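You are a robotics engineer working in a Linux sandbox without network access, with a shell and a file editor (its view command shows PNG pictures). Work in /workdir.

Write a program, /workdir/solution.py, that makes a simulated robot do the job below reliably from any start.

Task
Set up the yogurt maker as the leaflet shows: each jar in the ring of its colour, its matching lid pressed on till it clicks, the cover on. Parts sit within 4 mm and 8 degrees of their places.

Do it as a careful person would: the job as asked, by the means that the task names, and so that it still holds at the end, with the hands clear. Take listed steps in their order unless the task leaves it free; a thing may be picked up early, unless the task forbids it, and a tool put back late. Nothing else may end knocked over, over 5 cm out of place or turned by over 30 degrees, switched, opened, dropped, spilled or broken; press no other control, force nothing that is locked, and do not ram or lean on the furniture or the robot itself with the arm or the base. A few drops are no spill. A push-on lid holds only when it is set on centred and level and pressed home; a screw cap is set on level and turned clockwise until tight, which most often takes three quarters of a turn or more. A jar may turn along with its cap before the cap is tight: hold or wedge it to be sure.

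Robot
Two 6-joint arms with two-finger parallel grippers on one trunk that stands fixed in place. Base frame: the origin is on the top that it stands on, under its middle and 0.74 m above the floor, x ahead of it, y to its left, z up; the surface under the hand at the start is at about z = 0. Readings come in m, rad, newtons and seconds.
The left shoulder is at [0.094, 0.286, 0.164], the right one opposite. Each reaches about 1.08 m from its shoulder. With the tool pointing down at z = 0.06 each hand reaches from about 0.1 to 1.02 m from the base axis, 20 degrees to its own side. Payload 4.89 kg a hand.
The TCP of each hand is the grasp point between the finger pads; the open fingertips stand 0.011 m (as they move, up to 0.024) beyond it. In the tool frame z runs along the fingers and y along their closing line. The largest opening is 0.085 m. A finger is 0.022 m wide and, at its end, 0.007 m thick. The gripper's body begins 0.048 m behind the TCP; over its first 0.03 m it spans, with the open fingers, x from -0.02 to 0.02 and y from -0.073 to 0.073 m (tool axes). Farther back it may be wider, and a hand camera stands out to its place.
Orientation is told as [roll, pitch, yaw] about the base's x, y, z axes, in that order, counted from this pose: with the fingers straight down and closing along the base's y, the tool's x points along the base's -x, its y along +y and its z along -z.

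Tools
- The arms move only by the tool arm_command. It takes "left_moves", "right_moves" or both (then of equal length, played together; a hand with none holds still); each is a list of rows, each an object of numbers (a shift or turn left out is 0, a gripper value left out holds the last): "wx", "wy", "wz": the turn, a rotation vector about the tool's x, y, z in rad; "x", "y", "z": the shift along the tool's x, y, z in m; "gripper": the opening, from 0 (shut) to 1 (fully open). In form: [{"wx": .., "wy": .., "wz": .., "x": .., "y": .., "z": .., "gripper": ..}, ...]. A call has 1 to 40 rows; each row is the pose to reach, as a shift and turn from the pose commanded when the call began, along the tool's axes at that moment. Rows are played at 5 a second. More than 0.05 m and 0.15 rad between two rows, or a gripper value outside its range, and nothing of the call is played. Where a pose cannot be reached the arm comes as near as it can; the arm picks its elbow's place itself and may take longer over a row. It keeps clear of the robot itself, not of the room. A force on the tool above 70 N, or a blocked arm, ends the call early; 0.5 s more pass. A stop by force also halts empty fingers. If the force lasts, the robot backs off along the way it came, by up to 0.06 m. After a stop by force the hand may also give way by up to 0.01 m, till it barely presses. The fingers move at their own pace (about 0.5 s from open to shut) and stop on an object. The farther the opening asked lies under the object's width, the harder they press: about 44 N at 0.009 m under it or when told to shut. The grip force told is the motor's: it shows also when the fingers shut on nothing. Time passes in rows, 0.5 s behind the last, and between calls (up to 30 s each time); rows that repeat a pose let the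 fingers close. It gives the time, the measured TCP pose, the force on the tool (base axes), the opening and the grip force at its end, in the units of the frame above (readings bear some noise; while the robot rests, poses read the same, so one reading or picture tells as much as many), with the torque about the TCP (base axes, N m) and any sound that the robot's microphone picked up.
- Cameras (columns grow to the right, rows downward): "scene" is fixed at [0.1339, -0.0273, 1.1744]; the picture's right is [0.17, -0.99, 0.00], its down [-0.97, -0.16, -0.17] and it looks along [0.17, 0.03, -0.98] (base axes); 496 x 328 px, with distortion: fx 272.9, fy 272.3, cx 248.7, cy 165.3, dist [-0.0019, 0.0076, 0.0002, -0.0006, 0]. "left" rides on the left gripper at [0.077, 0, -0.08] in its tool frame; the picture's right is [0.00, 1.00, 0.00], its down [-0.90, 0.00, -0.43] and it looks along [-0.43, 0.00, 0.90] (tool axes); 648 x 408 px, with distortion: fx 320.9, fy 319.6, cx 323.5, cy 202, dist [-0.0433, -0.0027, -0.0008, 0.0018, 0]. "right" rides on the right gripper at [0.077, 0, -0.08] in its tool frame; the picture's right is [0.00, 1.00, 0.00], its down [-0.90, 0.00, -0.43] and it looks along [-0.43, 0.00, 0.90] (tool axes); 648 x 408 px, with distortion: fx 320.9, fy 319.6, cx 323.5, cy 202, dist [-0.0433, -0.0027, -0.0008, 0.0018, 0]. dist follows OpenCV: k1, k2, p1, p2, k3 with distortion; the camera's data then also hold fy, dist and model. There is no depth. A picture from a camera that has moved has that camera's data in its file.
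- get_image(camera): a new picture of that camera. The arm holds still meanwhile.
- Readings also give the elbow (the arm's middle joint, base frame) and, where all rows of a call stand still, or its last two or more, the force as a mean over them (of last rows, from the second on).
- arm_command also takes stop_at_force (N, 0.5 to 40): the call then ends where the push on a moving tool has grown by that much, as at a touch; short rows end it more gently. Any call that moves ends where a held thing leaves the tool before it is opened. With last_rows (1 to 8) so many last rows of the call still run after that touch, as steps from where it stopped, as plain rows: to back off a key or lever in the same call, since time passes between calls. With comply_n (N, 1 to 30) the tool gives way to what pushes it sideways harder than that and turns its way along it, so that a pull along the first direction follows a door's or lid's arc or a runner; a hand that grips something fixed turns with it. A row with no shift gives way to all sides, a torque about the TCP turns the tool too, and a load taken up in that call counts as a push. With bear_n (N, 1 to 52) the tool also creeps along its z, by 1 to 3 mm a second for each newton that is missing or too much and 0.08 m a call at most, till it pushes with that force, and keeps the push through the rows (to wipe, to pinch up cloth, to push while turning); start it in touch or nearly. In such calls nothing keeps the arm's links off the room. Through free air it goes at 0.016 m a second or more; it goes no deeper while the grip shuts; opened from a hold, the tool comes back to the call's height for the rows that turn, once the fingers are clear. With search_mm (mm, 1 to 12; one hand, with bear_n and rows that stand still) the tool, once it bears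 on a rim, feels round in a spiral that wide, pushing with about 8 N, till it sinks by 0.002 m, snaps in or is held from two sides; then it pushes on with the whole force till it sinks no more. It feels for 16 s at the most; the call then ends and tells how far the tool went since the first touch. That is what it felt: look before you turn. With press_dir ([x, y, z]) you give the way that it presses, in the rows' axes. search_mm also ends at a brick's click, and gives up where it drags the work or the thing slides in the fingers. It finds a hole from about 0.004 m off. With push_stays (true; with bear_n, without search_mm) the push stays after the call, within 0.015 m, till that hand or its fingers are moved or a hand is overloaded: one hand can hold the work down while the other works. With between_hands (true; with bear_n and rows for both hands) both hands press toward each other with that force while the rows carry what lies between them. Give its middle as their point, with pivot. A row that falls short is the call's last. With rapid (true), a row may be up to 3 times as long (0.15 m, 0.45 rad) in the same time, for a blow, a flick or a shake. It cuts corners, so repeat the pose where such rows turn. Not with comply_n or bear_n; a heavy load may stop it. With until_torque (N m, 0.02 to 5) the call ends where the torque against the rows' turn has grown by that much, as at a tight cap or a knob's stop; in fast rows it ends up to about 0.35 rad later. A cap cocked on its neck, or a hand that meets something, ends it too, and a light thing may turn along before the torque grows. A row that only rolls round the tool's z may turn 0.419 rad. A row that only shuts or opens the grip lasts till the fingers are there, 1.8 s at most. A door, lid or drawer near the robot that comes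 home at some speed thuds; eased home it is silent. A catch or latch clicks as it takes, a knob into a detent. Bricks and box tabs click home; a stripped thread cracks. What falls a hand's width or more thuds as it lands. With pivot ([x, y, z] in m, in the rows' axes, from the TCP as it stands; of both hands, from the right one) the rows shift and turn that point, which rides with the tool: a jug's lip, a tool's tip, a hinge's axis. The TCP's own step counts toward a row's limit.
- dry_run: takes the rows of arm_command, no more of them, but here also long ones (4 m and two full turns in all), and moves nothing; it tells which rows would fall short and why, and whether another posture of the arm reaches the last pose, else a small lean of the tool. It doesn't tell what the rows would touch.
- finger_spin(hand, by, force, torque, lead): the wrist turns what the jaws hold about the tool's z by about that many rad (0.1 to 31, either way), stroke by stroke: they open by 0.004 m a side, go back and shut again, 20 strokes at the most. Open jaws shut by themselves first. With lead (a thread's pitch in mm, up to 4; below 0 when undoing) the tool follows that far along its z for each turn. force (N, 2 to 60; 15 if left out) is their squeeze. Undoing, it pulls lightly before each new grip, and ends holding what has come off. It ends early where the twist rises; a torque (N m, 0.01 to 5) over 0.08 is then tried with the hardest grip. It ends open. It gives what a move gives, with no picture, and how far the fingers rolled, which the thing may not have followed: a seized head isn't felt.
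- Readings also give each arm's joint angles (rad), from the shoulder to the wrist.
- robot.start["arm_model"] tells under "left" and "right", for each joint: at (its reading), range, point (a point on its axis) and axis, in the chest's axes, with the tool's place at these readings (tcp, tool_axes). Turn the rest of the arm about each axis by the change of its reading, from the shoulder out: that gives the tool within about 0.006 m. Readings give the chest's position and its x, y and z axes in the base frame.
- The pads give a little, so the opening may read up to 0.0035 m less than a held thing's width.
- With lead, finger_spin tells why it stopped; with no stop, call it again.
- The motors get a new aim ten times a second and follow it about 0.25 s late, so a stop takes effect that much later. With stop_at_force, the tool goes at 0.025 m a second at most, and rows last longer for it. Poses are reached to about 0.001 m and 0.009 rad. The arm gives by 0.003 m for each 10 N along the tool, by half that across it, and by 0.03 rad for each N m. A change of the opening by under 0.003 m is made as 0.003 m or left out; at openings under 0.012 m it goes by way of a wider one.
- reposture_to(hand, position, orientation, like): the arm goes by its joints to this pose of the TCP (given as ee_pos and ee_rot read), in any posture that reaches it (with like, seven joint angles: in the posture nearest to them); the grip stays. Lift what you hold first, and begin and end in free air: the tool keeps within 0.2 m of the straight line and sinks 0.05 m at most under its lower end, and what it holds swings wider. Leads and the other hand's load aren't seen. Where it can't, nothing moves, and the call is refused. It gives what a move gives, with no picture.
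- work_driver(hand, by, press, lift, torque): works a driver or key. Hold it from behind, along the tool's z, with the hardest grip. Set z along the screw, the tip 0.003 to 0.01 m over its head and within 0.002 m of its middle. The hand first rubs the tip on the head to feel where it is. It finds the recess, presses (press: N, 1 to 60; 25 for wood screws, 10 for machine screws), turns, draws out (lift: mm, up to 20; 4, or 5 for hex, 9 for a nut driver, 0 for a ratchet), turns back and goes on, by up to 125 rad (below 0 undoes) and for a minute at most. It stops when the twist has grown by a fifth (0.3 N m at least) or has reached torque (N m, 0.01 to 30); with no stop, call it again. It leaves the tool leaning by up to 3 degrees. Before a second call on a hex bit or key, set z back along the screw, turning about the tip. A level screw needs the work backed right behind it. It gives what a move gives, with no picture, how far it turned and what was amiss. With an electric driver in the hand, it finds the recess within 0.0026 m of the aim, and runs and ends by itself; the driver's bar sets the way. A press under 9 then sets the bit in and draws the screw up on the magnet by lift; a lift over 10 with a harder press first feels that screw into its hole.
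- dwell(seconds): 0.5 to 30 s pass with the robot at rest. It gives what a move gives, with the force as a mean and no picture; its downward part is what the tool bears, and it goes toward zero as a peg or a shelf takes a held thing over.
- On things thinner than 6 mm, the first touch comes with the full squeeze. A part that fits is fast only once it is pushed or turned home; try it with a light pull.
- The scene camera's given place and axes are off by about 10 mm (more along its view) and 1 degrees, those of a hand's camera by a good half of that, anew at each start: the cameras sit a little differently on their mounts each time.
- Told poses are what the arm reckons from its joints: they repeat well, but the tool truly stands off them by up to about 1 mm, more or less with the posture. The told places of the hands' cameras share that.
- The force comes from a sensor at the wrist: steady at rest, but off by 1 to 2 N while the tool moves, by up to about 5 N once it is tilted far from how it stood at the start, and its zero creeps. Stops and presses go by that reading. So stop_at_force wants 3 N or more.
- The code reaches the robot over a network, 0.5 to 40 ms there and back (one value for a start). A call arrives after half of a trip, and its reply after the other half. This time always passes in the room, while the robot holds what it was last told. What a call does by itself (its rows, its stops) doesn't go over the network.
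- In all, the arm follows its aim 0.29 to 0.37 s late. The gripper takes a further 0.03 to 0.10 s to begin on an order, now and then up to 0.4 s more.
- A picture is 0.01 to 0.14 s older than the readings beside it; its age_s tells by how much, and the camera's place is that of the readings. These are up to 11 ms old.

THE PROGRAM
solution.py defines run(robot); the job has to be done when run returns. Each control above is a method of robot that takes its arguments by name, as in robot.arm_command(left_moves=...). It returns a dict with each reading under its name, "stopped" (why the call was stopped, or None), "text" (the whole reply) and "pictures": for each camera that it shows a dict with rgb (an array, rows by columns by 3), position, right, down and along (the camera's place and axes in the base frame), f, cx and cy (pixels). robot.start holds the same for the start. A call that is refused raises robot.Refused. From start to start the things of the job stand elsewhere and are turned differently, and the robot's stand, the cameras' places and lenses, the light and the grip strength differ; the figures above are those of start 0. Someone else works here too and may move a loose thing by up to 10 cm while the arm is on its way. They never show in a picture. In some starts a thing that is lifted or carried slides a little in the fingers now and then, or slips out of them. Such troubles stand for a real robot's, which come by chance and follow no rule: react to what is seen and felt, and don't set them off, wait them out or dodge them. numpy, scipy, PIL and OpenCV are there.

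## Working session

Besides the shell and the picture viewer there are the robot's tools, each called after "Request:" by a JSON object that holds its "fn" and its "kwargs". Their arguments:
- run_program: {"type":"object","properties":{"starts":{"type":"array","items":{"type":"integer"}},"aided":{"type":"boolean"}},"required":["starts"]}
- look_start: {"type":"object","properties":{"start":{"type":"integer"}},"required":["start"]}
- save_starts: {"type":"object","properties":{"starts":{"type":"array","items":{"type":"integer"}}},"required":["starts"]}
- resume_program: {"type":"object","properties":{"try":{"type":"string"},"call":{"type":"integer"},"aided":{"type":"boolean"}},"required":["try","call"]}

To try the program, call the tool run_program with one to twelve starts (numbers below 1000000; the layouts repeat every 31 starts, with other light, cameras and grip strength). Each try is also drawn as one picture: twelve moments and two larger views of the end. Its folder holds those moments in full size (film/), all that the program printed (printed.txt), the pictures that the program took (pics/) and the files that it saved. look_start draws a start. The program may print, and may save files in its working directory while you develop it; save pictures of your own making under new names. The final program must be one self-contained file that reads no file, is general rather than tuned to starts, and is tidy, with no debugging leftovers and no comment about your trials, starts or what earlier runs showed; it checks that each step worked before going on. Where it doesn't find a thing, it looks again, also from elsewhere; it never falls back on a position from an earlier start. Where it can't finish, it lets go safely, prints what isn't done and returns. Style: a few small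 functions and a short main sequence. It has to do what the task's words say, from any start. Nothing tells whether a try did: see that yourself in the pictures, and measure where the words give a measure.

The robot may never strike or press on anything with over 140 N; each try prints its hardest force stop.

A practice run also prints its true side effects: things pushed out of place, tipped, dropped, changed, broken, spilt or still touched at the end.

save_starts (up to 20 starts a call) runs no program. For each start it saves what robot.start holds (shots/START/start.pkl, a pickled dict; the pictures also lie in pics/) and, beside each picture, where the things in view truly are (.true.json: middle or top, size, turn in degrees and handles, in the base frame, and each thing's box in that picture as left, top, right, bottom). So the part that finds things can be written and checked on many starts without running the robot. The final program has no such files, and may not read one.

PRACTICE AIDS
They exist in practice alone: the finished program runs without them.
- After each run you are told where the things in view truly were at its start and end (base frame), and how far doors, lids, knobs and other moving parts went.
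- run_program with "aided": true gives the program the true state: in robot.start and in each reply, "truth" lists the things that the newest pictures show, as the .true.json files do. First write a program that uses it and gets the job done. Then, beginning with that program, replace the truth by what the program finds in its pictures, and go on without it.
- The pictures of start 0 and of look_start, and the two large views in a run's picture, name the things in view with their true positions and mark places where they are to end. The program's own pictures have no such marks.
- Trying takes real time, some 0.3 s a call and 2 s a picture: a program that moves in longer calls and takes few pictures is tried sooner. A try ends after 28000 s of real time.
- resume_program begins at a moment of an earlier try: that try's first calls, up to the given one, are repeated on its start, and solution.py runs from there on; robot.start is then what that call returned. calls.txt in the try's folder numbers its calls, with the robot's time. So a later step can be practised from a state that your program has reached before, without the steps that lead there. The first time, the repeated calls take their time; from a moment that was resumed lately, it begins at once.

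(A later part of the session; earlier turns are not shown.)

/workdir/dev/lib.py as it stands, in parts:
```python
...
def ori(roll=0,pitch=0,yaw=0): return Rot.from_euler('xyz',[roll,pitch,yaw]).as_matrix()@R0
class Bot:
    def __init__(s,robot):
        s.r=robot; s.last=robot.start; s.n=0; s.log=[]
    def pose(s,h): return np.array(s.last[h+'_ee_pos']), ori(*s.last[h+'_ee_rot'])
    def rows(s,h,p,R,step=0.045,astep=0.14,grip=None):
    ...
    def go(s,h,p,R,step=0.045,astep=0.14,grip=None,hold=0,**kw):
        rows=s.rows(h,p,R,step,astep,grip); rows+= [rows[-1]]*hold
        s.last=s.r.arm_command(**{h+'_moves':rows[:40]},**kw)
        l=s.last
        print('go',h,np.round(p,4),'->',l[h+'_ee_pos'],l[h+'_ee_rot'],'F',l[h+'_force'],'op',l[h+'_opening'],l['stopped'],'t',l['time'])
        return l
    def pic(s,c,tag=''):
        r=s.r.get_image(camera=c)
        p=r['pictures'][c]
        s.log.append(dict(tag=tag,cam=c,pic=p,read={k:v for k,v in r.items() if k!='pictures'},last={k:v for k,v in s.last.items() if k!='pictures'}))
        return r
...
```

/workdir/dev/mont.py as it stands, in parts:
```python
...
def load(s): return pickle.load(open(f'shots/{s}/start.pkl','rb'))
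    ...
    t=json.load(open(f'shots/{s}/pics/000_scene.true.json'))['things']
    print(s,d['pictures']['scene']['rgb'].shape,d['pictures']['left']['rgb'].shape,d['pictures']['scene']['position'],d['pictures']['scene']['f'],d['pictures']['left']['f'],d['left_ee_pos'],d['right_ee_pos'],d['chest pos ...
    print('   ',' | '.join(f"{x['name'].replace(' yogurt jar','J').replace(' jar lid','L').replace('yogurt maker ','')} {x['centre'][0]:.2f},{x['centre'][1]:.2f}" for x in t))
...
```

View /workdir/dev/a.png

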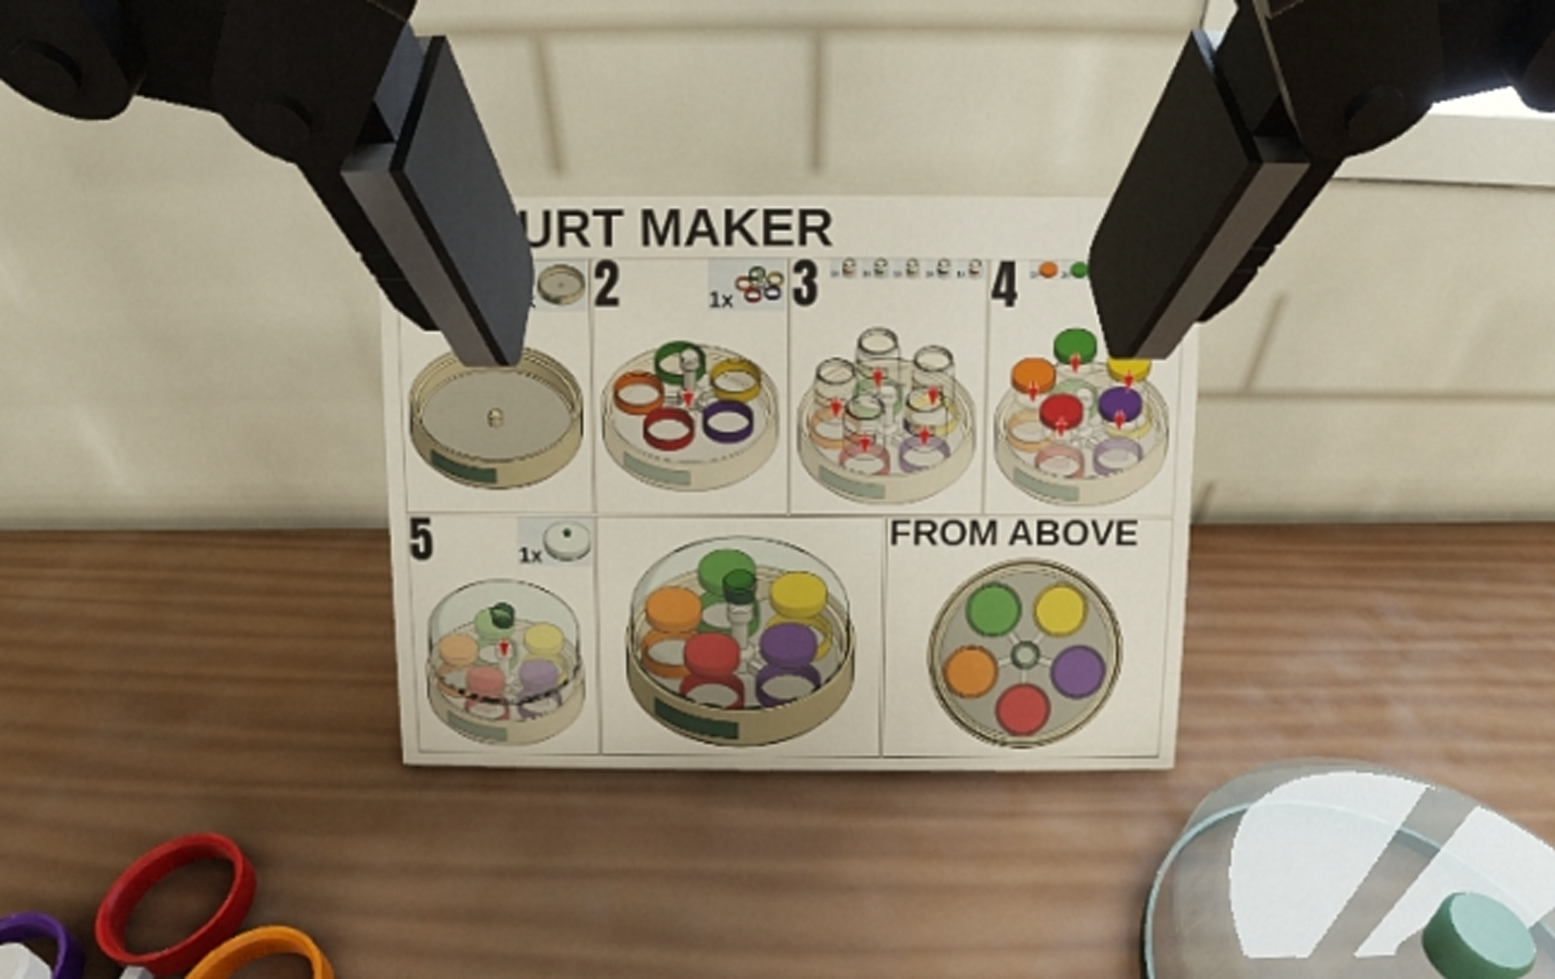

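View /workdir/dev/b.png

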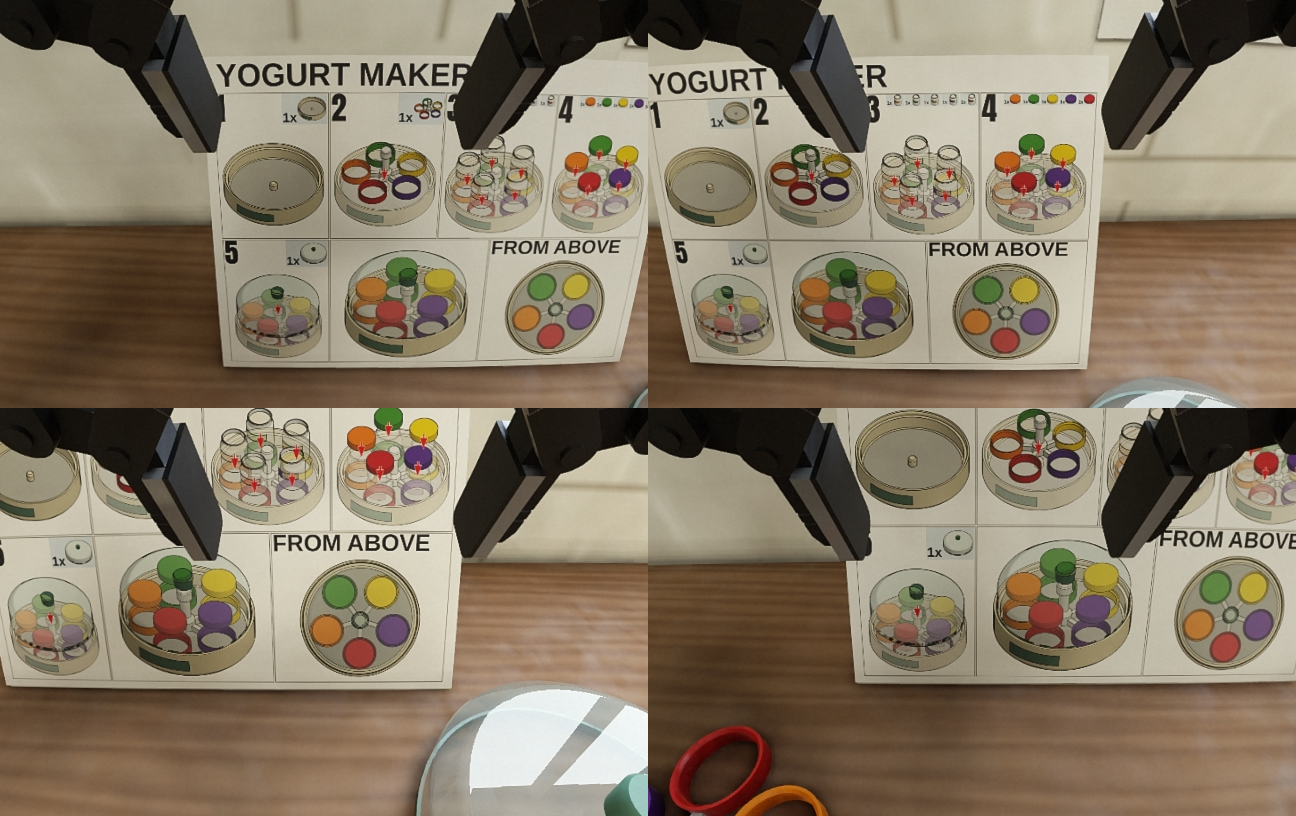

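View /workdir/dev/c.png

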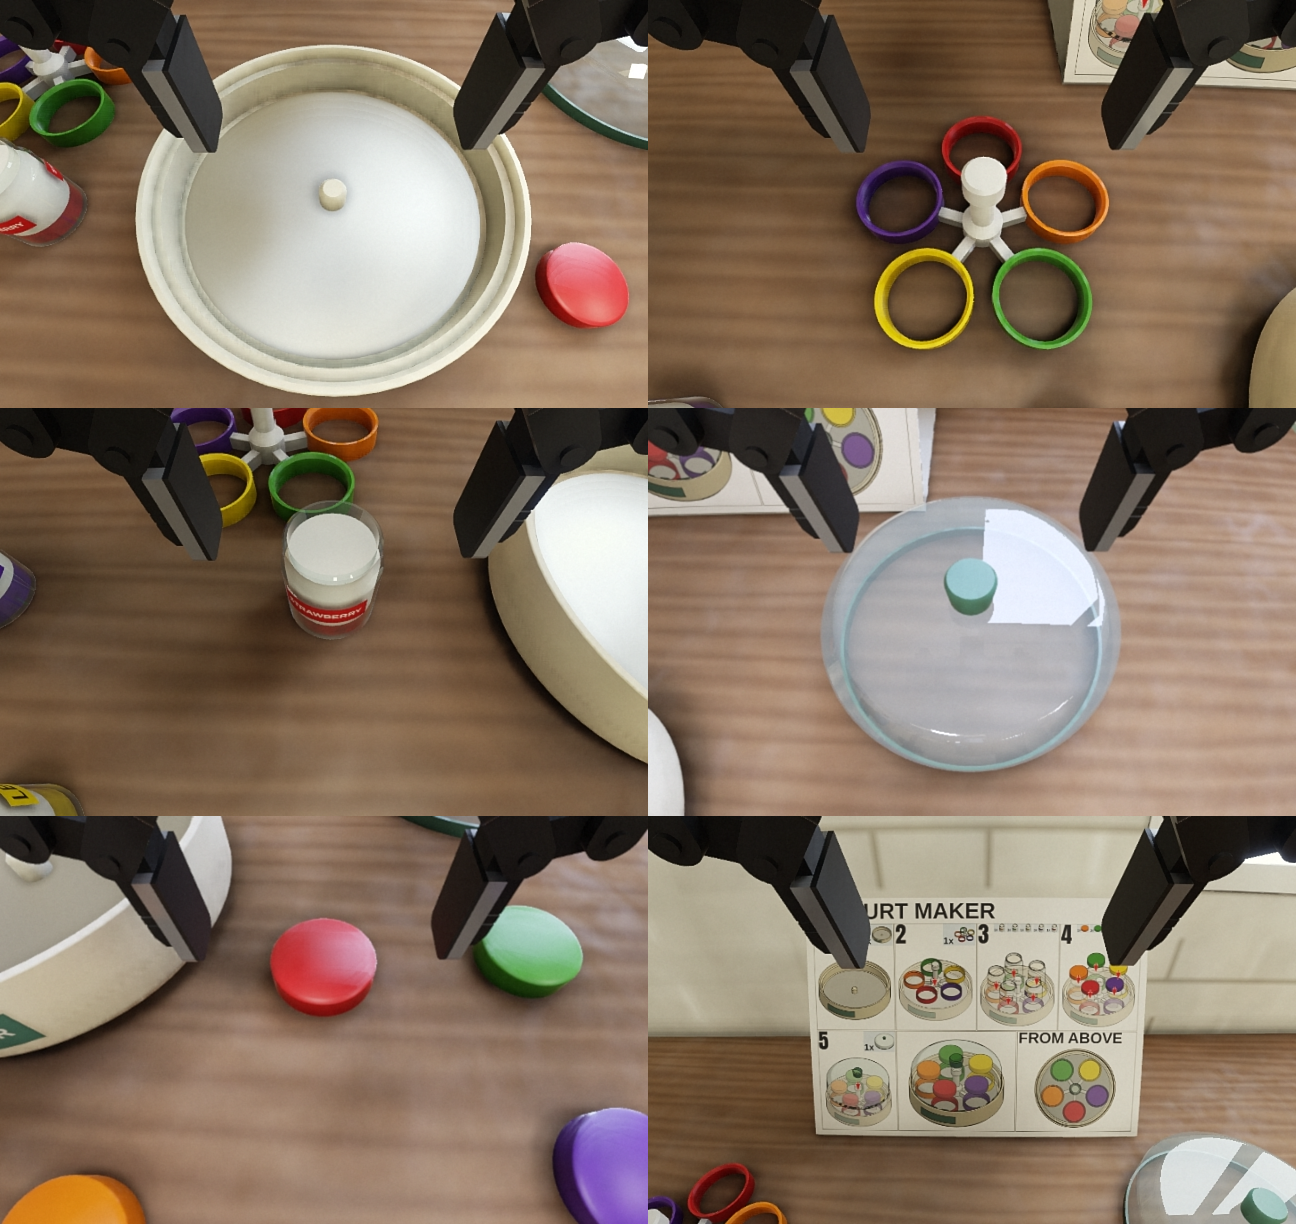

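View /workdir/runs/004_start0/film.png

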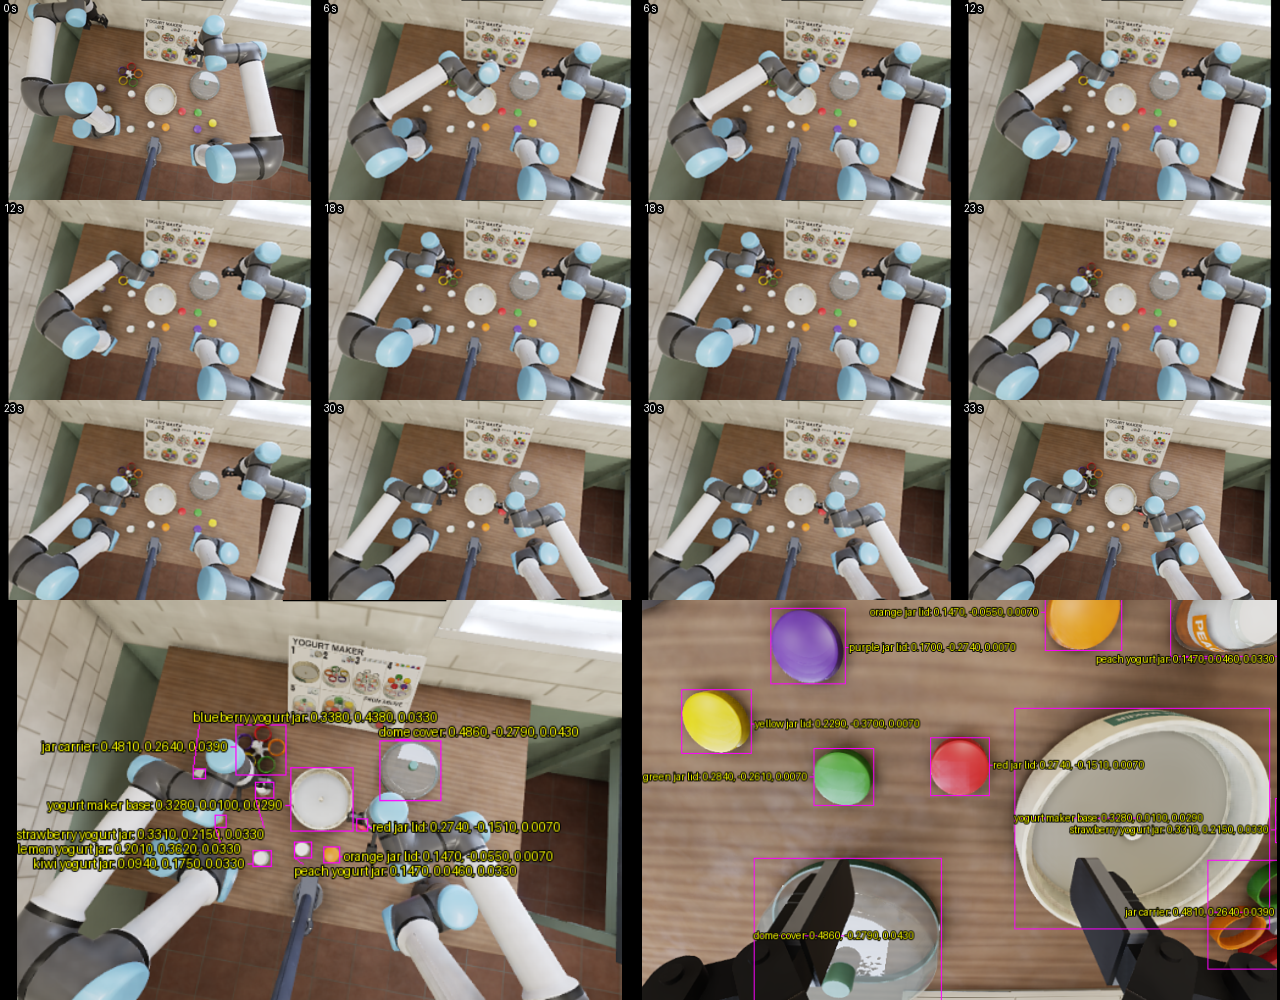

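```bash
cd /workdir; python3 -c "import torch" ; python3 -c "import sklearn"; python3 -c "import matplotlib; print('mpl')"; pip list 2>/dev/null | head -30; python3 - <<'E'
import json,numpy as np,glob
B={'L':(0.06,0.42),'R':(0.06,-0.42)}
for s in range(31):
    T={}
    for f in glob.glob(f'shots/{s}/pics/*.true.json'):
        for t in json.load(open(f))['things']: T[t['name']]=t
    out=[]
    for n,t in T.items():
        c=np.array(t['centre'][:2])
        d=min(np.linalg.norm(c-b) for b in B.values())
        if d<0.23 or np.linalg.norm(c)<0.13: out.append(f"{n.split()[0]} {c} db={d:.3f} dp={np.linalg.norm(c):.3f}")
    print(s,len(T),out, {t['foot_top_z'][0] for t in T.values()},{t['tilt'] for t in T.values()})
E
```

```text
0 14 ['lemon [0.201 0.362] db=0.152 dp=0.414', 'purple [ 0.17  -0.274] db=0.183 dp=0.322', 'yellow [ 0.229 -0.37 ] db=0.176 dp=0.435'] {0.0} {0}
1 14 ['strawberry [0.103 0.064] db=0.359 dp=0.121', 'lemon [0.198 0.402] db=0.139 dp=0.448', 'purple [ 0.095 -0.266] db=0.158 dp=0.282'] {0.0} {0}
2 14 ['lemon [0.282 0.393] db=0.224 dp=0.484', 'kiwi [0.219 0.273] db=0.217 dp=0.350', 'purple [ 0.173 -0.33 ] db=0.144 dp=0.373', 'yellow [ 0.206 -0.256] db=0.220 dp=0.329'] {0.0} {0}
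3 13 ['peach [0.178 0.325] db=0.151 dp=0.371', 'purple [ 0.051 -0.107] db=0.313 dp=0.119', 'yellow [0.118 0.029] db=0.395 dp=0.122', 'green [ 0.201 -0.37 ] db=0.150 dp=0.421', 'orange [ 0.181 -0.264] db=0.197 dp=0.320'] {0.0} {0}
4 14 ['blueberry [0.247 0.397] db=0.188 dp=0.468', 'red [ 0.24 -0.42] db=0.180 dp=0.484', 'purple [ 0.105 -0.015] db=0.407 dp=0.106', 'green [ 0.143 -0.207] db=0.229 dp=0.252'] {0.0} {0}
5 13 ['blueberry [0.196 0.39 ] db=0.139 dp=0.436', 'yellow [ 0.113 -0.263] db=0.166 dp=0.286', 'green [ 0.234 -0.279] db=0.224 dp=0.364'] {0.0} {0}
6 14 ['lemon [0.151 0.302] db=0.149 dp=0.338', 'purple [ 0.154 -0.278] db=0.170 dp=0.318', 'yellow [ 0.091 -0.006] db=0.415 dp=0.091', 'orange [ 0.254 -0.371] db=0.200 dp=0.450'] {0.0} {0}
7 14 ['blueberry [0.24 0.35] db=0.193 dp=0.424', 'yellow [ 0.1   -0.036] db=0.386 dp=0.106', 'green [ 0.11  -0.253] db=0.174 dp=0.276'] {0.0} {0}
8 13 ['kiwi [0.278 0.484] db=0.227 dp=0.558'] {0.0} {0}
9 14 ['lemon [0.216 0.427] db=0.156 dp=0.479', 'kiwi [0.074 0.217] db=0.203 dp=0.229', 'red [ 0.173 -0.293] db=0.170 dp=0.340', 'green [ 0.271 -0.419] db=0.211 dp=0.499'] {0.0} {0}
10 14 ['kiwi [0.072 0.196] db=0.224 dp=0.209', 'peach [0.107 0.03 ] db=0.393 dp=0.111', 'yellow [ 0.214 -0.397] db=0.156 dp=0.451'] {0.0} {0}
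11 14 ['purple [ 0.188 -0.39 ] db=0.131 dp=0.433'] {0.0} {0}
12 14 ['strawberry [0.22  0.385] db=0.164 dp=0.443', 'kiwi [0.105 0.267] db=0.159 dp=0.287', 'peach [0.239 0.281] db=0.227 dp=0.369', 'purple [0.096 0.013] db=0.409 dp=0.097'] {0.0} {0}
13 13 ['blueberry [0.197 0.27 ] db=0.203 dp=0.334', 'peach [0.059 0.094] db=0.326 dp=0.111', 'purple [ 0.158 -0.274] db=0.176 dp=0.316'] {0.0} {0}
14 14 ['blueberry [0.079 0.211] db=0.210 dp=0.225'] {0.0} {0}
15 14 ['red [ 0.219 -0.46 ] db=0.164 dp=0.509', 'orange [ 0.156 -0.253] db=0.193 dp=0.297'] {0.0} {0}
16 11 ['red [ 0.169 -0.312] db=0.153 dp=0.355', 'orange [ 0.022 -0.273] db=0.152 dp=0.274'] {0.0} {0}
17 14 ['strawberry [0.262 0.448] db=0.204 dp=0.519', 'lemon [0.274 0.355] db=0.224 dp=0.448', 'kiwi [0.073 0.201] db=0.219 dp=0.214'] {0.0} {0}
18 13 ['lemon [0.148 0.237] db=0.203 dp=0.279', 'green [ 0.18  -0.348] db=0.140 dp=0.392'] {0.0} {0}
19 14 ['blueberry [0.239 0.44 ] db=0.180 dp=0.501', 'peach [0.143 0.288] db=0.156 dp=0.322', 'yellow [ 0.147 -0.229] db=0.210 dp=0.272'] {0.0} {0}
20 11 ['strawberry [0.075 0.285] db=0.136 dp=0.295', 'blueberry [0.229 0.386] db=0.172 dp=0.449', 'kiwi [ 0.103 -0.041] db=0.381 dp=0.111', 'purple [ 0.043 -0.295] db=0.126 dp=0.298', 'green [ 0.228 -0.297] db=0.208 dp=0.374'] {0.0} {0}
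21 14 ['purple [ 0.211 -0.373] db=0.158 dp=0.429', 'green [ 0.121 -0.242] db=0.188 dp=0.271'] {0.0} {0}
22 13 ['green [ 0.243 -0.514] db=0.206 dp=0.569'] {0.0} {0}
23 13 ['blueberry [0.286 0.401] db=0.227 dp=0.493', 'kiwi [0.208 0.424] db=0.148 dp=0.472', 'red [ 0.129 -0.253] db=0.181 dp=0.284', 'yellow [0.091 0.066] db=0.355 dp=0.112', 'orange [ 0.22  -0.422] db=0.160 dp=0.476'] {0.0} {0}
24 14 ['blueberry [0.173 0.245] db=0.208 dp=0.300', 'purple [ 0.189 -0.373] db=0.137 dp=0.418'] {0.0} {0}
25 13 ['strawberry [0.174 0.307] db=0.161 dp=0.353', 'purple [ 0.135 -0.264] db=0.173 dp=0.297', 'yellow [ 0.228 -0.28 ] db=0.219 dp=0.361'] {0.0} {0}
26 11 ['lemon [0.271 0.332] db=0.229 dp=0.429', 'green [ 0.206 -0.346] db=0.164 dp=0.403'] {0.0} {0}
27 14 ['blueberry [0.157 0.316] db=0.142 dp=0.353', 'kiwi [0.253 0.356] db=0.203 dp=0.437', 'red [ 0.122 -0.215] db=0.214 dp=0.247', 'green [ 0.285 -0.43 ] db=0.225 dp=0.516'] {0.0} {0}
28 14 ['purple [ 0.206 -0.381] db=0.151 dp=0.433', 'green [ 0.093 -0.281] db=0.143 dp=0.296'] {0.0} {0}
29 14 ['strawberry [0.112 0.025] db=0.398 dp=0.115', 'purple [ 0.008 -0.26 ] db=0.168 dp=0.260', 'green [ 0.213 -0.481] db=0.165 dp=0.526'] {0.0} {0}
30 14 ['blueberry [0.184 0.32 ] db=0.159 dp=0.369', 'yellow [ 0.135 -0.276] db=0.162 dp=0.307', 'orange [ 0.076 -0.105] db=0.315 dp=0.130'] {0.0} {0}Traceback (most recent call last):
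  File "<string>", line 1, in <module>
    import torch
ModuleNotFoundError: No module named 'torch'
Traceback (most recent call last):
  File "<string>", line 1, in <module>
    import sklearn
ModuleNotFoundError: No module named 'sklearn'
Traceback (most recent call last):
  File "<string>", line 1, in <module>
    import matplotlib; print('mpl')
    ^^^^^^^^^^^^^^^^^
ModuleNotFoundError: No module named 'matplotlib'
```

```bash
cd /workdir; cat > dev/vis.py <<'E'
import numpy as np, cv2, pickle
def project(pic,P):
    P=np.asarray(P,float)-pic['position']
    z=np.maximum(P@pic['along'],1e-3); x=P@pic['right']/z; y=P@pic['down']/z
    k1,k2,p1,p2,k3=pic['dist']; r=np.minimum(x*x+y*y,3); g=1+k1*r+k2*r*r
    return np.stack([pic['f']*(x*g+2*p1*x*y+p2*(r+2*x*x))+pic['cx'],pic['fy']*(y*g+p1*(r+2*y*y)+2*p2*x*y)+pic['cy']],-1)
def ray(pic,uv):
    K=np.array([[pic['f'],0,pic['cx']],[0,pic['fy'],pic['cy']],[0,0,1]])
    n=cv2.undistortPoints(np.array(uv,float).reshape(-1,1,2),K,np.array(pic['dist'])).reshape(-1,2)
    d=n[:,:1]*pic['right']+n[:,1:]*pic['down']+pic['along']
    return d/np.linalg.norm(d,axis=1,keepdims=True)
def top(pic,z,x0,x1,y0,y1,res):
    X,Y=np.meshgrid(np.arange(x1,x0,-res),np.arange(y1,y0,-res),indexing='ij')
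    uv=project(pic,np.stack([X,Y,0*X+z],-1)).astype(np.float32)
    return cv2.remap(pic['rgb'],uv[...,0],uv[...,1],cv2.INTER_LINEAR)
def start(s): return pickle.load(open(f'/workdir/shots/{s}/start.pkl','rb'))
def grid(ims,n):
    ims=list(ims)
    while len(ims)%n: ims.append(np.zeros_like(ims[0]))
    return np.vstack([np.hstack(ims[i:i+n]) for i in range(0,len(ims),n)])
def save(f,im): cv2.imwrite('/workdir/dev/'+f,np.ascontiguousarray(im[...,::-1]))
E
cd dev; python3 - <<'E'
from vis import *
ims=[]
for s in (0,9,15,22,25,13):
    p=start(s)['pictures']['scene']
    for z in (0,-0.74):
        im=top(p,z,-0.6,1.0,-0.2,1.4,0.005)
        for y in np.arange(0.4,1.3,0.2):
            c=int((1.4-y)/0.005); cv2.line(im,(c,0),(c,320),(255,255,0),1); cv2.putText(im,f'{y:.1f}',(c,315),0,0.4,(255,255,0))
        cv2.putText(im,f'{s} z={z}',(5,15),0,0.5,(0,255,255))
        ims.append(im)
save('a.png',grid(ims,4))
# pole axis from its picture in several starts
obs={0:[(237,235),(224,325)],1:[(714-496,214),(600-496,315)],2:[(1160-992,265),(995-992,290)],5:[(1180-992,552-328),(1000-992,517-328)],6:[(310,850-656),(494,845-656)],7:[(731-496,900-656),(712-496,982-656)],11:[(1290-992,248),(1450-992,300)],13:[(755-496,555-328),(780-496,635-328)],19:[(680-496,190),(500-496,168)],21:[(310,572-328),(494,605-328)]}
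from scipy.optimize import least_squares
def res(v):
    out=[]
    for s,uvs in obs.items():
        p=start(s)['pictures']['scene']
        for d in ray(p,uvs):
            a=np.array([v[0],v[1],0]);b=np.array([v[2],v[3],1.]);n=np.cross(d,b);n/=np.linalg.norm(n)
            out.append((p['position']-a)@n)
    return out
r=least_squares(res,[0,0,0,0]);print(r.x,np.round(r.fun,3))
E
```

```text
[ 0.02121995 -0.00579166 -0.19959429  0.00071247] [ 0.014 -0.01   0.006  0.031 -0.006  0.001 -0.011 -0.01  -0.022 -0.009
  0.009 -0.005 -0.009 -0.017 -0.001  0.002 -0.014 -0.012  0.028  0.029]
```

View /workdir/dev/a.png

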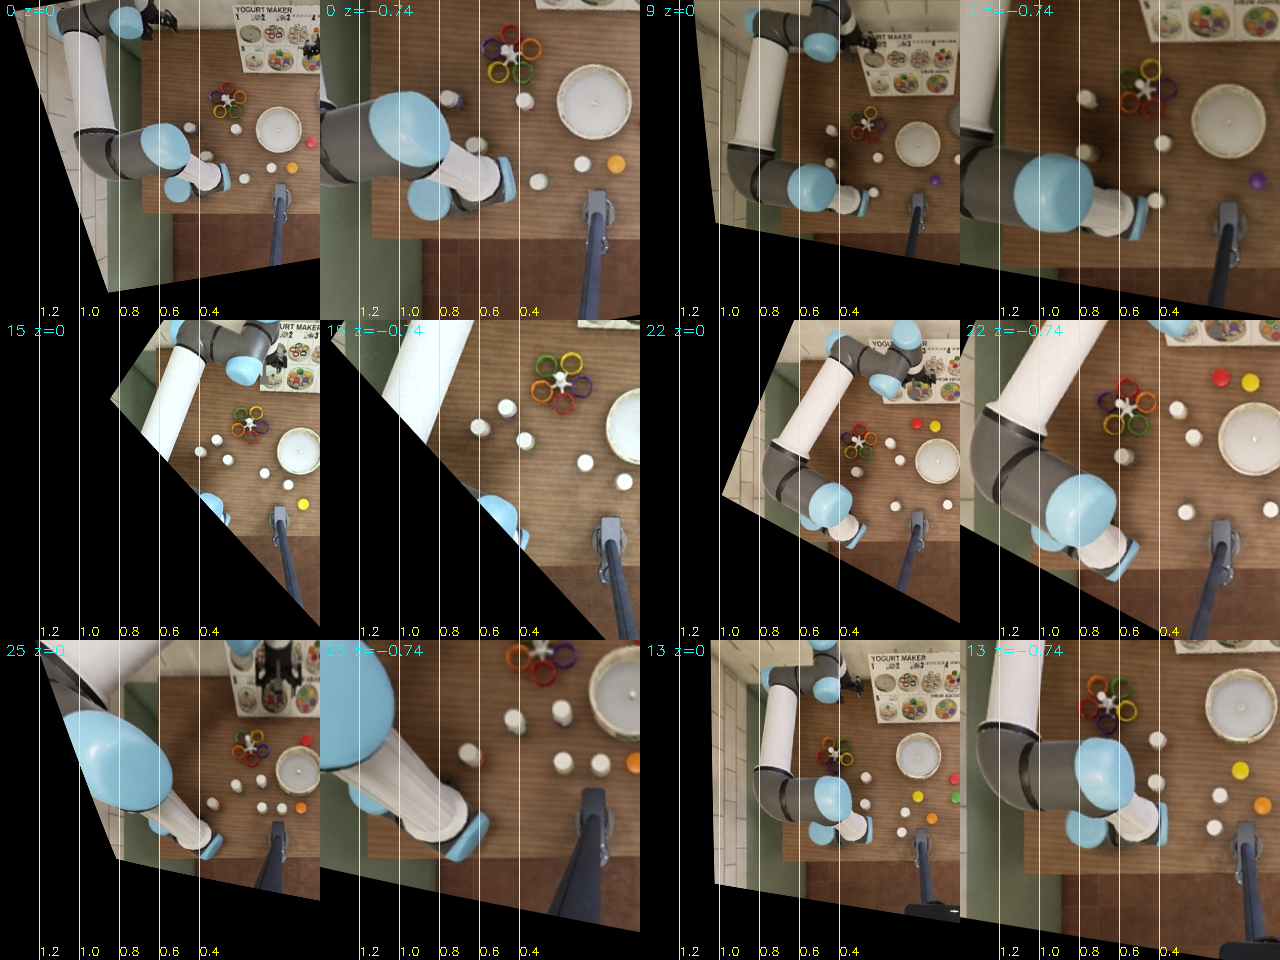

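```bash
cd /workdir; python3 - <<'E'
s=open('dev/lib.py').read()
s=s.replace("s.n=0; s.log=[]","s.n=0; s.log=[]; s.cmd={h:s.meas(h) for h in ('left','right')}")
s=s.replace("def pose(s,h): return","def pose(s,h): return s.cmd[h]\n    def meas(s,h): return")
s=s.replace("        l=s.last\n","        l=s.last\n        s.cmd[h]=s.meas(h) if l['stopped'] else (np.array(p,float),R)\n        if l['stopped'] or np.linalg.norm(s.meas(h)[0]-p)>0.003: print(l['text'].split('chest axes')[-1][50:], [k for k in l if k not in s.r.start])\n")
open('dev/lib.py','w').write(s)
E
cat dev/lib.py > solution.py; cat >> solution.py <<'E'
def run(robot):
    b=Bot(robot)
    T={t['name']:t for t in robot.start['truth']}
    b.go('left',[0.45,0.35,0.35],ori())
    b.go('right',[0.45,-0.35,0.35],ori())
    def dry(h,pts):
        rows=[b.rows(h,p,R)[-1] for p,R in pts]
        r=robot.dry_run(**{h+'_moves':rows})
        print('DRY',h,[np.round(p,3).tolist() for p,R in pts],{k:v for k,v in r.items() if k!='truth'})
    for x in (0.26,0.23,0.21,0.19):
        dry('left',[([x,0.42,0.15],ori(0,0,1.57)),([x,0.42,0.03],ori(0,0,1.57))])
    for y in (0,3.0,1.57):
        dry('left',[([0.2,0.1,0.2],ori(0,0,y/2)),([0.09,0.0,0.15],ori(0,0,y)),([0.09,0.0,0.02],ori(0,0,y))])
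    dry('right',[([0.3,0.1,0.15],ori()),([0.2,0.4,0.15],ori()),([0.2,0.4,0.03],ori())])
    # precision
    b.go('left',[0.3,0.1,0.25],ori())
    for i in range(3): b.go('left',[0.3,0.1,0.25],ori())
    for d in (0.0005,0.001,0.0015,0.002,0.002,0.001,0): b.go('left',[0.3+d,0.1+d,0.25],ori())
    b.go('left',[0.3,0.1,0.2],ori(),step=0.01)
    b.go('left',[0.3,0.1,0.25],ori(),step=0.01,hold=3)
    b.go('left',[0.22,0.1,0.2],ori(0,0,-2.6)); b.pic('left','pole')
    b.go('left',[0.3,0.1,0.25],ori())
    c=np.array(T['yogurt maker base']['centre'])
    for yaw in (0,1.2,-1.2,-2.4):
        for z,d in ((0.12,0.02),(0.2,0.0)):
            b.go('left',[c[0]-d*np.cos(yaw),c[1]-d*np.sin(yaw),z],ori(0,0,yaw),hold=1); b.pic('left','base')
    b.go('left',[c[0],c[1],0.2],ori(0,0,0))
    b.go('left',[c[0]-0.09,c[1],0.13],ori(0,-0.5,0),hold=1); b.pic('left','base')
    b.go('left',[c[0],c[1],0.2],ori(0,0,0))
    c=np.array(T['jar carrier']['centre'])
    b.go('left',[c[0],c[1],0.2],ori(0,0,0))
    for yaw in (0,1.2,-1.2,2.4):
        b.go('left',[c[0]-0.01*np.cos(yaw),c[1]-0.01*np.sin(yaw),0.11],ori(0,0,yaw),hold=1); b.pic('left','carrier')
    b.go('left',[c[0],c[1],0.2],ori(0,0,1.57))
    b.go('left',[c[0],c[1]-0.07,0.1],ori(0,-0.7,1.57),hold=1); b.pic('left','carrier')
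    b.go('left',[c[0],c[1],0.2],ori(0,0,0))
    c=np.array(T['strawberry yogurt jar']['centre'])
    b.go('left',[c[0],c[1],0.2],ori(0,0,0))
    for yaw in (0,1.2,-1.2):
        b.go('left',[c[0]-0.0*np.cos(yaw),c[1]-0.0*np.sin(yaw),0.09],ori(0,0,yaw),hold=1); b.pic('left','jar')
    b.go('left',[c[0],c[1],0.1],ori(0,0,-1.57))
    b.go('left',[c[0],c[1]+0.035,0.08],ori(0,-0.7,-1.57),hold=1); b.pic('left','jar')
    b.go('left',[c[0],c[1],0.25],ori(0,0,0))
    b.go('left',[0.45,0.35,0.35],ori())
    c=np.array(T['dome cover']['centre'])
    b.go('right',[c[0],c[1],0.2],ori(0,0,0))
    for yaw in (0,1.2,-1.2):
        b.go('right',[c[0]-0.01*np.cos(yaw),c[1]-0.01*np.sin(yaw),0.13],ori(0,0,yaw),hold=1); b.pic('right','cover')
    b.go('right',[c[0],c[1],0.2],ori(0,0,0))
    b.go('right',[c[0]-0.09,c[1],0.11],ori(0,-0.7,0),hold=1); b.pic('right','cover')
    b.go('right',[c[0],c[1],0.2],ori(0,0,0))
    b.save()
E
```

```text
(no output)
```

Request:
{"fn": "run_program", "kwargs": {"starts": [0], "aided": true}}

```text
start 0: the program ran to its end; ended at 102 s after 82 calls; force stops 1, the hardest at 94 N; side effects: none; picture: runs/005_start0/film.png
truly, at the start (base frame, m): yogurt maker base middle [0.328, 0.01, 0.029], turned -91.0 degrees; jar carrier middle [0.481, 0.264, 0.039], turned 89.0 degrees; strawberry yogurt jar middle [0.331, 0.215, 0.033], turned -102.0 degrees; blueberry yogurt jar middle [0.338, 0.438, 0.033], turned 142.0 degrees; lemon yogurt jar middle [0.201, 0.362, 0.033], turned -81.0 degrees; kiwi yogurt jar middle [0.094, 0.175, 0.033], turned -178.0 degrees; peach yogurt jar middle [0.147, 0.046, 0.033], turned -122.0 degrees; dome cover middle [0.486, -0.279, 0.043], turned -87.0 degrees; red jar lid middle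 [0.274, -0.151, 0.007], turned -154.0 degrees; purple jar lid middle [0.17, -0.274, 0.007], turned 87.0 degrees; yellow jar lid middle [0.229, -0.37, 0.007], turned 50.0 degrees; green jar lid middle [0.284, -0.261, 0.007], turned -4.0 degrees; orange jar lid middle [0.147, -0.055, 0.007], turned -113.0 degrees; leaflet middle [0.712, -0.026, 0.133], turned -91.0 degrees
truly, at the end (base frame, m): yogurt maker base middle [0.328, 0.01, 0.029], turned -91.0 degrees; jar carrier middle [0.469, 0.264, 0.039], turned 92.0 degrees; strawberry yogurt jar middle [0.277, 0.172, 0.026], turned -50.0 degrees; blueberry yogurt jar middle [0.338, 0.438, 0.033], turned 142.0 degrees; lemon yogurt jar middle [0.201, 0.362, 0.033], turned -81.0 degrees; kiwi yogurt jar middle [0.094, 0.175, 0.033], turned -178.0 degrees; peach yogurt jar middle [0.147, 0.046, 0.033], turned -122.0 degrees; dome cover middle [0.486, -0.279, 0.043], turned -87.0 degrees; red jar lid middle [0.274, -0.151, 0.007], turned -154.0 degrees; purple jar lid middle [0.17, -0.274, 0.007], turned 87.0 degrees; yellow jar lid middle [0.229, -0.37, 0.007], turned 50.0 degrees; green jar lid middle [0.284, -0.261, 0.007], turned -4.0 degrees; orange jar lid middle [0.147, -0.055, 0.007], turned -113.0 degrees; leaflet middle [0.712, -0.026, 0.133], turned -91.0 degrees
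6, 0.0127] [-0.012, -0.374, -3.098] F [-1.1, 0.2, 8.3] op 0.0865 stopped in row 4 (left hand): the force on the tool passed its limit at 94 N (the readings are from after the stop); the commanded pose is now the measured one t 72.7
0]]
stops so far: 1, the hardest at 94 N
stopped in row 2 (left hand): the held thing left the tool; the commanded pose is now the measured one ['left hand out of reach, approached as far as the arm can', "left joints allow a turn about the tool's z of", 'stops so far', 'stopped in row 2 (left hand)']
go left [0.331 0.215 0.09 ] -> [0.5489, 0.2638, 0.013] [-0.023, -0.375, -3.093] F [0.8, 1.1, 1.1] op 0.0856 stopped in row 2 (left hand): the held thing left the tool; the commanded pose is now the measured one t 74.2
go left [0.331 0.215 0.09 ] -> [0.3311, 0.215, 0.0898] [0.002, 0.0, -1.204] F [0.6, 0.2, -0.2] op 0.0853 None t 77.9
go left [0.331 0.215 0.1  ] -> [0.3313, 0.2147, 0.0991] [0.002, 0.0, -1.571] F [0.4, 0.1, 0.1] op 0.0853 None t 79.3
go left [0.331 0.25  0.08 ] -> [0.3305, 0.2499, 0.0792] [0.0, -0.702, -1.573] F [1.5, 0.0, -0.1] op 0.0853 None t 81.2
go left [0.331 0.215 0.25 ] -> [0.3311, 0.2142, 0.2496] [-0.002, 0.0, -0.003] F [0.4, 0.3, -0.1] op 0.0853 None t 84.5
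go left [0.45 0.35 0.35] -> [0.4497, 0.3494, 0.3499] [-0.005, 0.001, -0.004] F [0.3, 0.0, 0.0] op 0.0853 None t 86.2
go right [ 0.486 -0.279  0.2  ] -> [0.485, -0.2787, 0.2] [-0.002, 0.003, 0.0] F [-0.1, 0.0, -0.4] op 0.0853 None t 87.7
go right [ 0.476 -0.279  0.13 ] -> [0.4751, -0.2787, 0.1301] [0.0, 0.0, 0.0] F [0.6, 0.0, -0.1] op 0.0853 None t 89.0
go right [ 0.4824 -0.2883  0.13  ] -> [0.4821, -0.288, 0.1304] [0.002, -0.002, 1.196] F [0.3, 0.0, 0.1] op 0.0853 None t 91.8
go right [ 0.4824 -0.2697  0.13  ] -> [0.4822, -0.269, 0.1299] [-0.002, -0.002, -1.197] F [0.2, -0.2, -0.1] op 0.0853 None t 96.3
go right [ 0.486 -0.279  0.2  ] -> [0.4856, -0.2787, 0.1998] [0.003, -0.004, -0.002] F [0.9, 0.0, -0.4] op 0.0853 None t 98.8
0.0, 1.0]]
stops so far: 1, the hardest at 94 N ['right hand out of reach, approached as far as the arm can', "right joints allow a turn about the tool's z of", 'stops so far']
go right [ 0.396 -0.279  0.11 ] -> [0.4029, -0.2787, 0.1174] [0.0, -0.64, 0.002] F [1.9, -1.6, 0.5] op 0.0853 None t 100.5
0.0, 1.0]]
stops so far: 1, the hardest at 94 N ["right joints allow a turn about the tool's z of", 'stops so far']
go right [ 0.486 -0.279  0.2  ] -> [0.4983, -0.2788, 0.2024] [0.0, 0.06, 0.0] F [-0.2, -0.2, -0.2] op 0.0853 None t 102.2
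```

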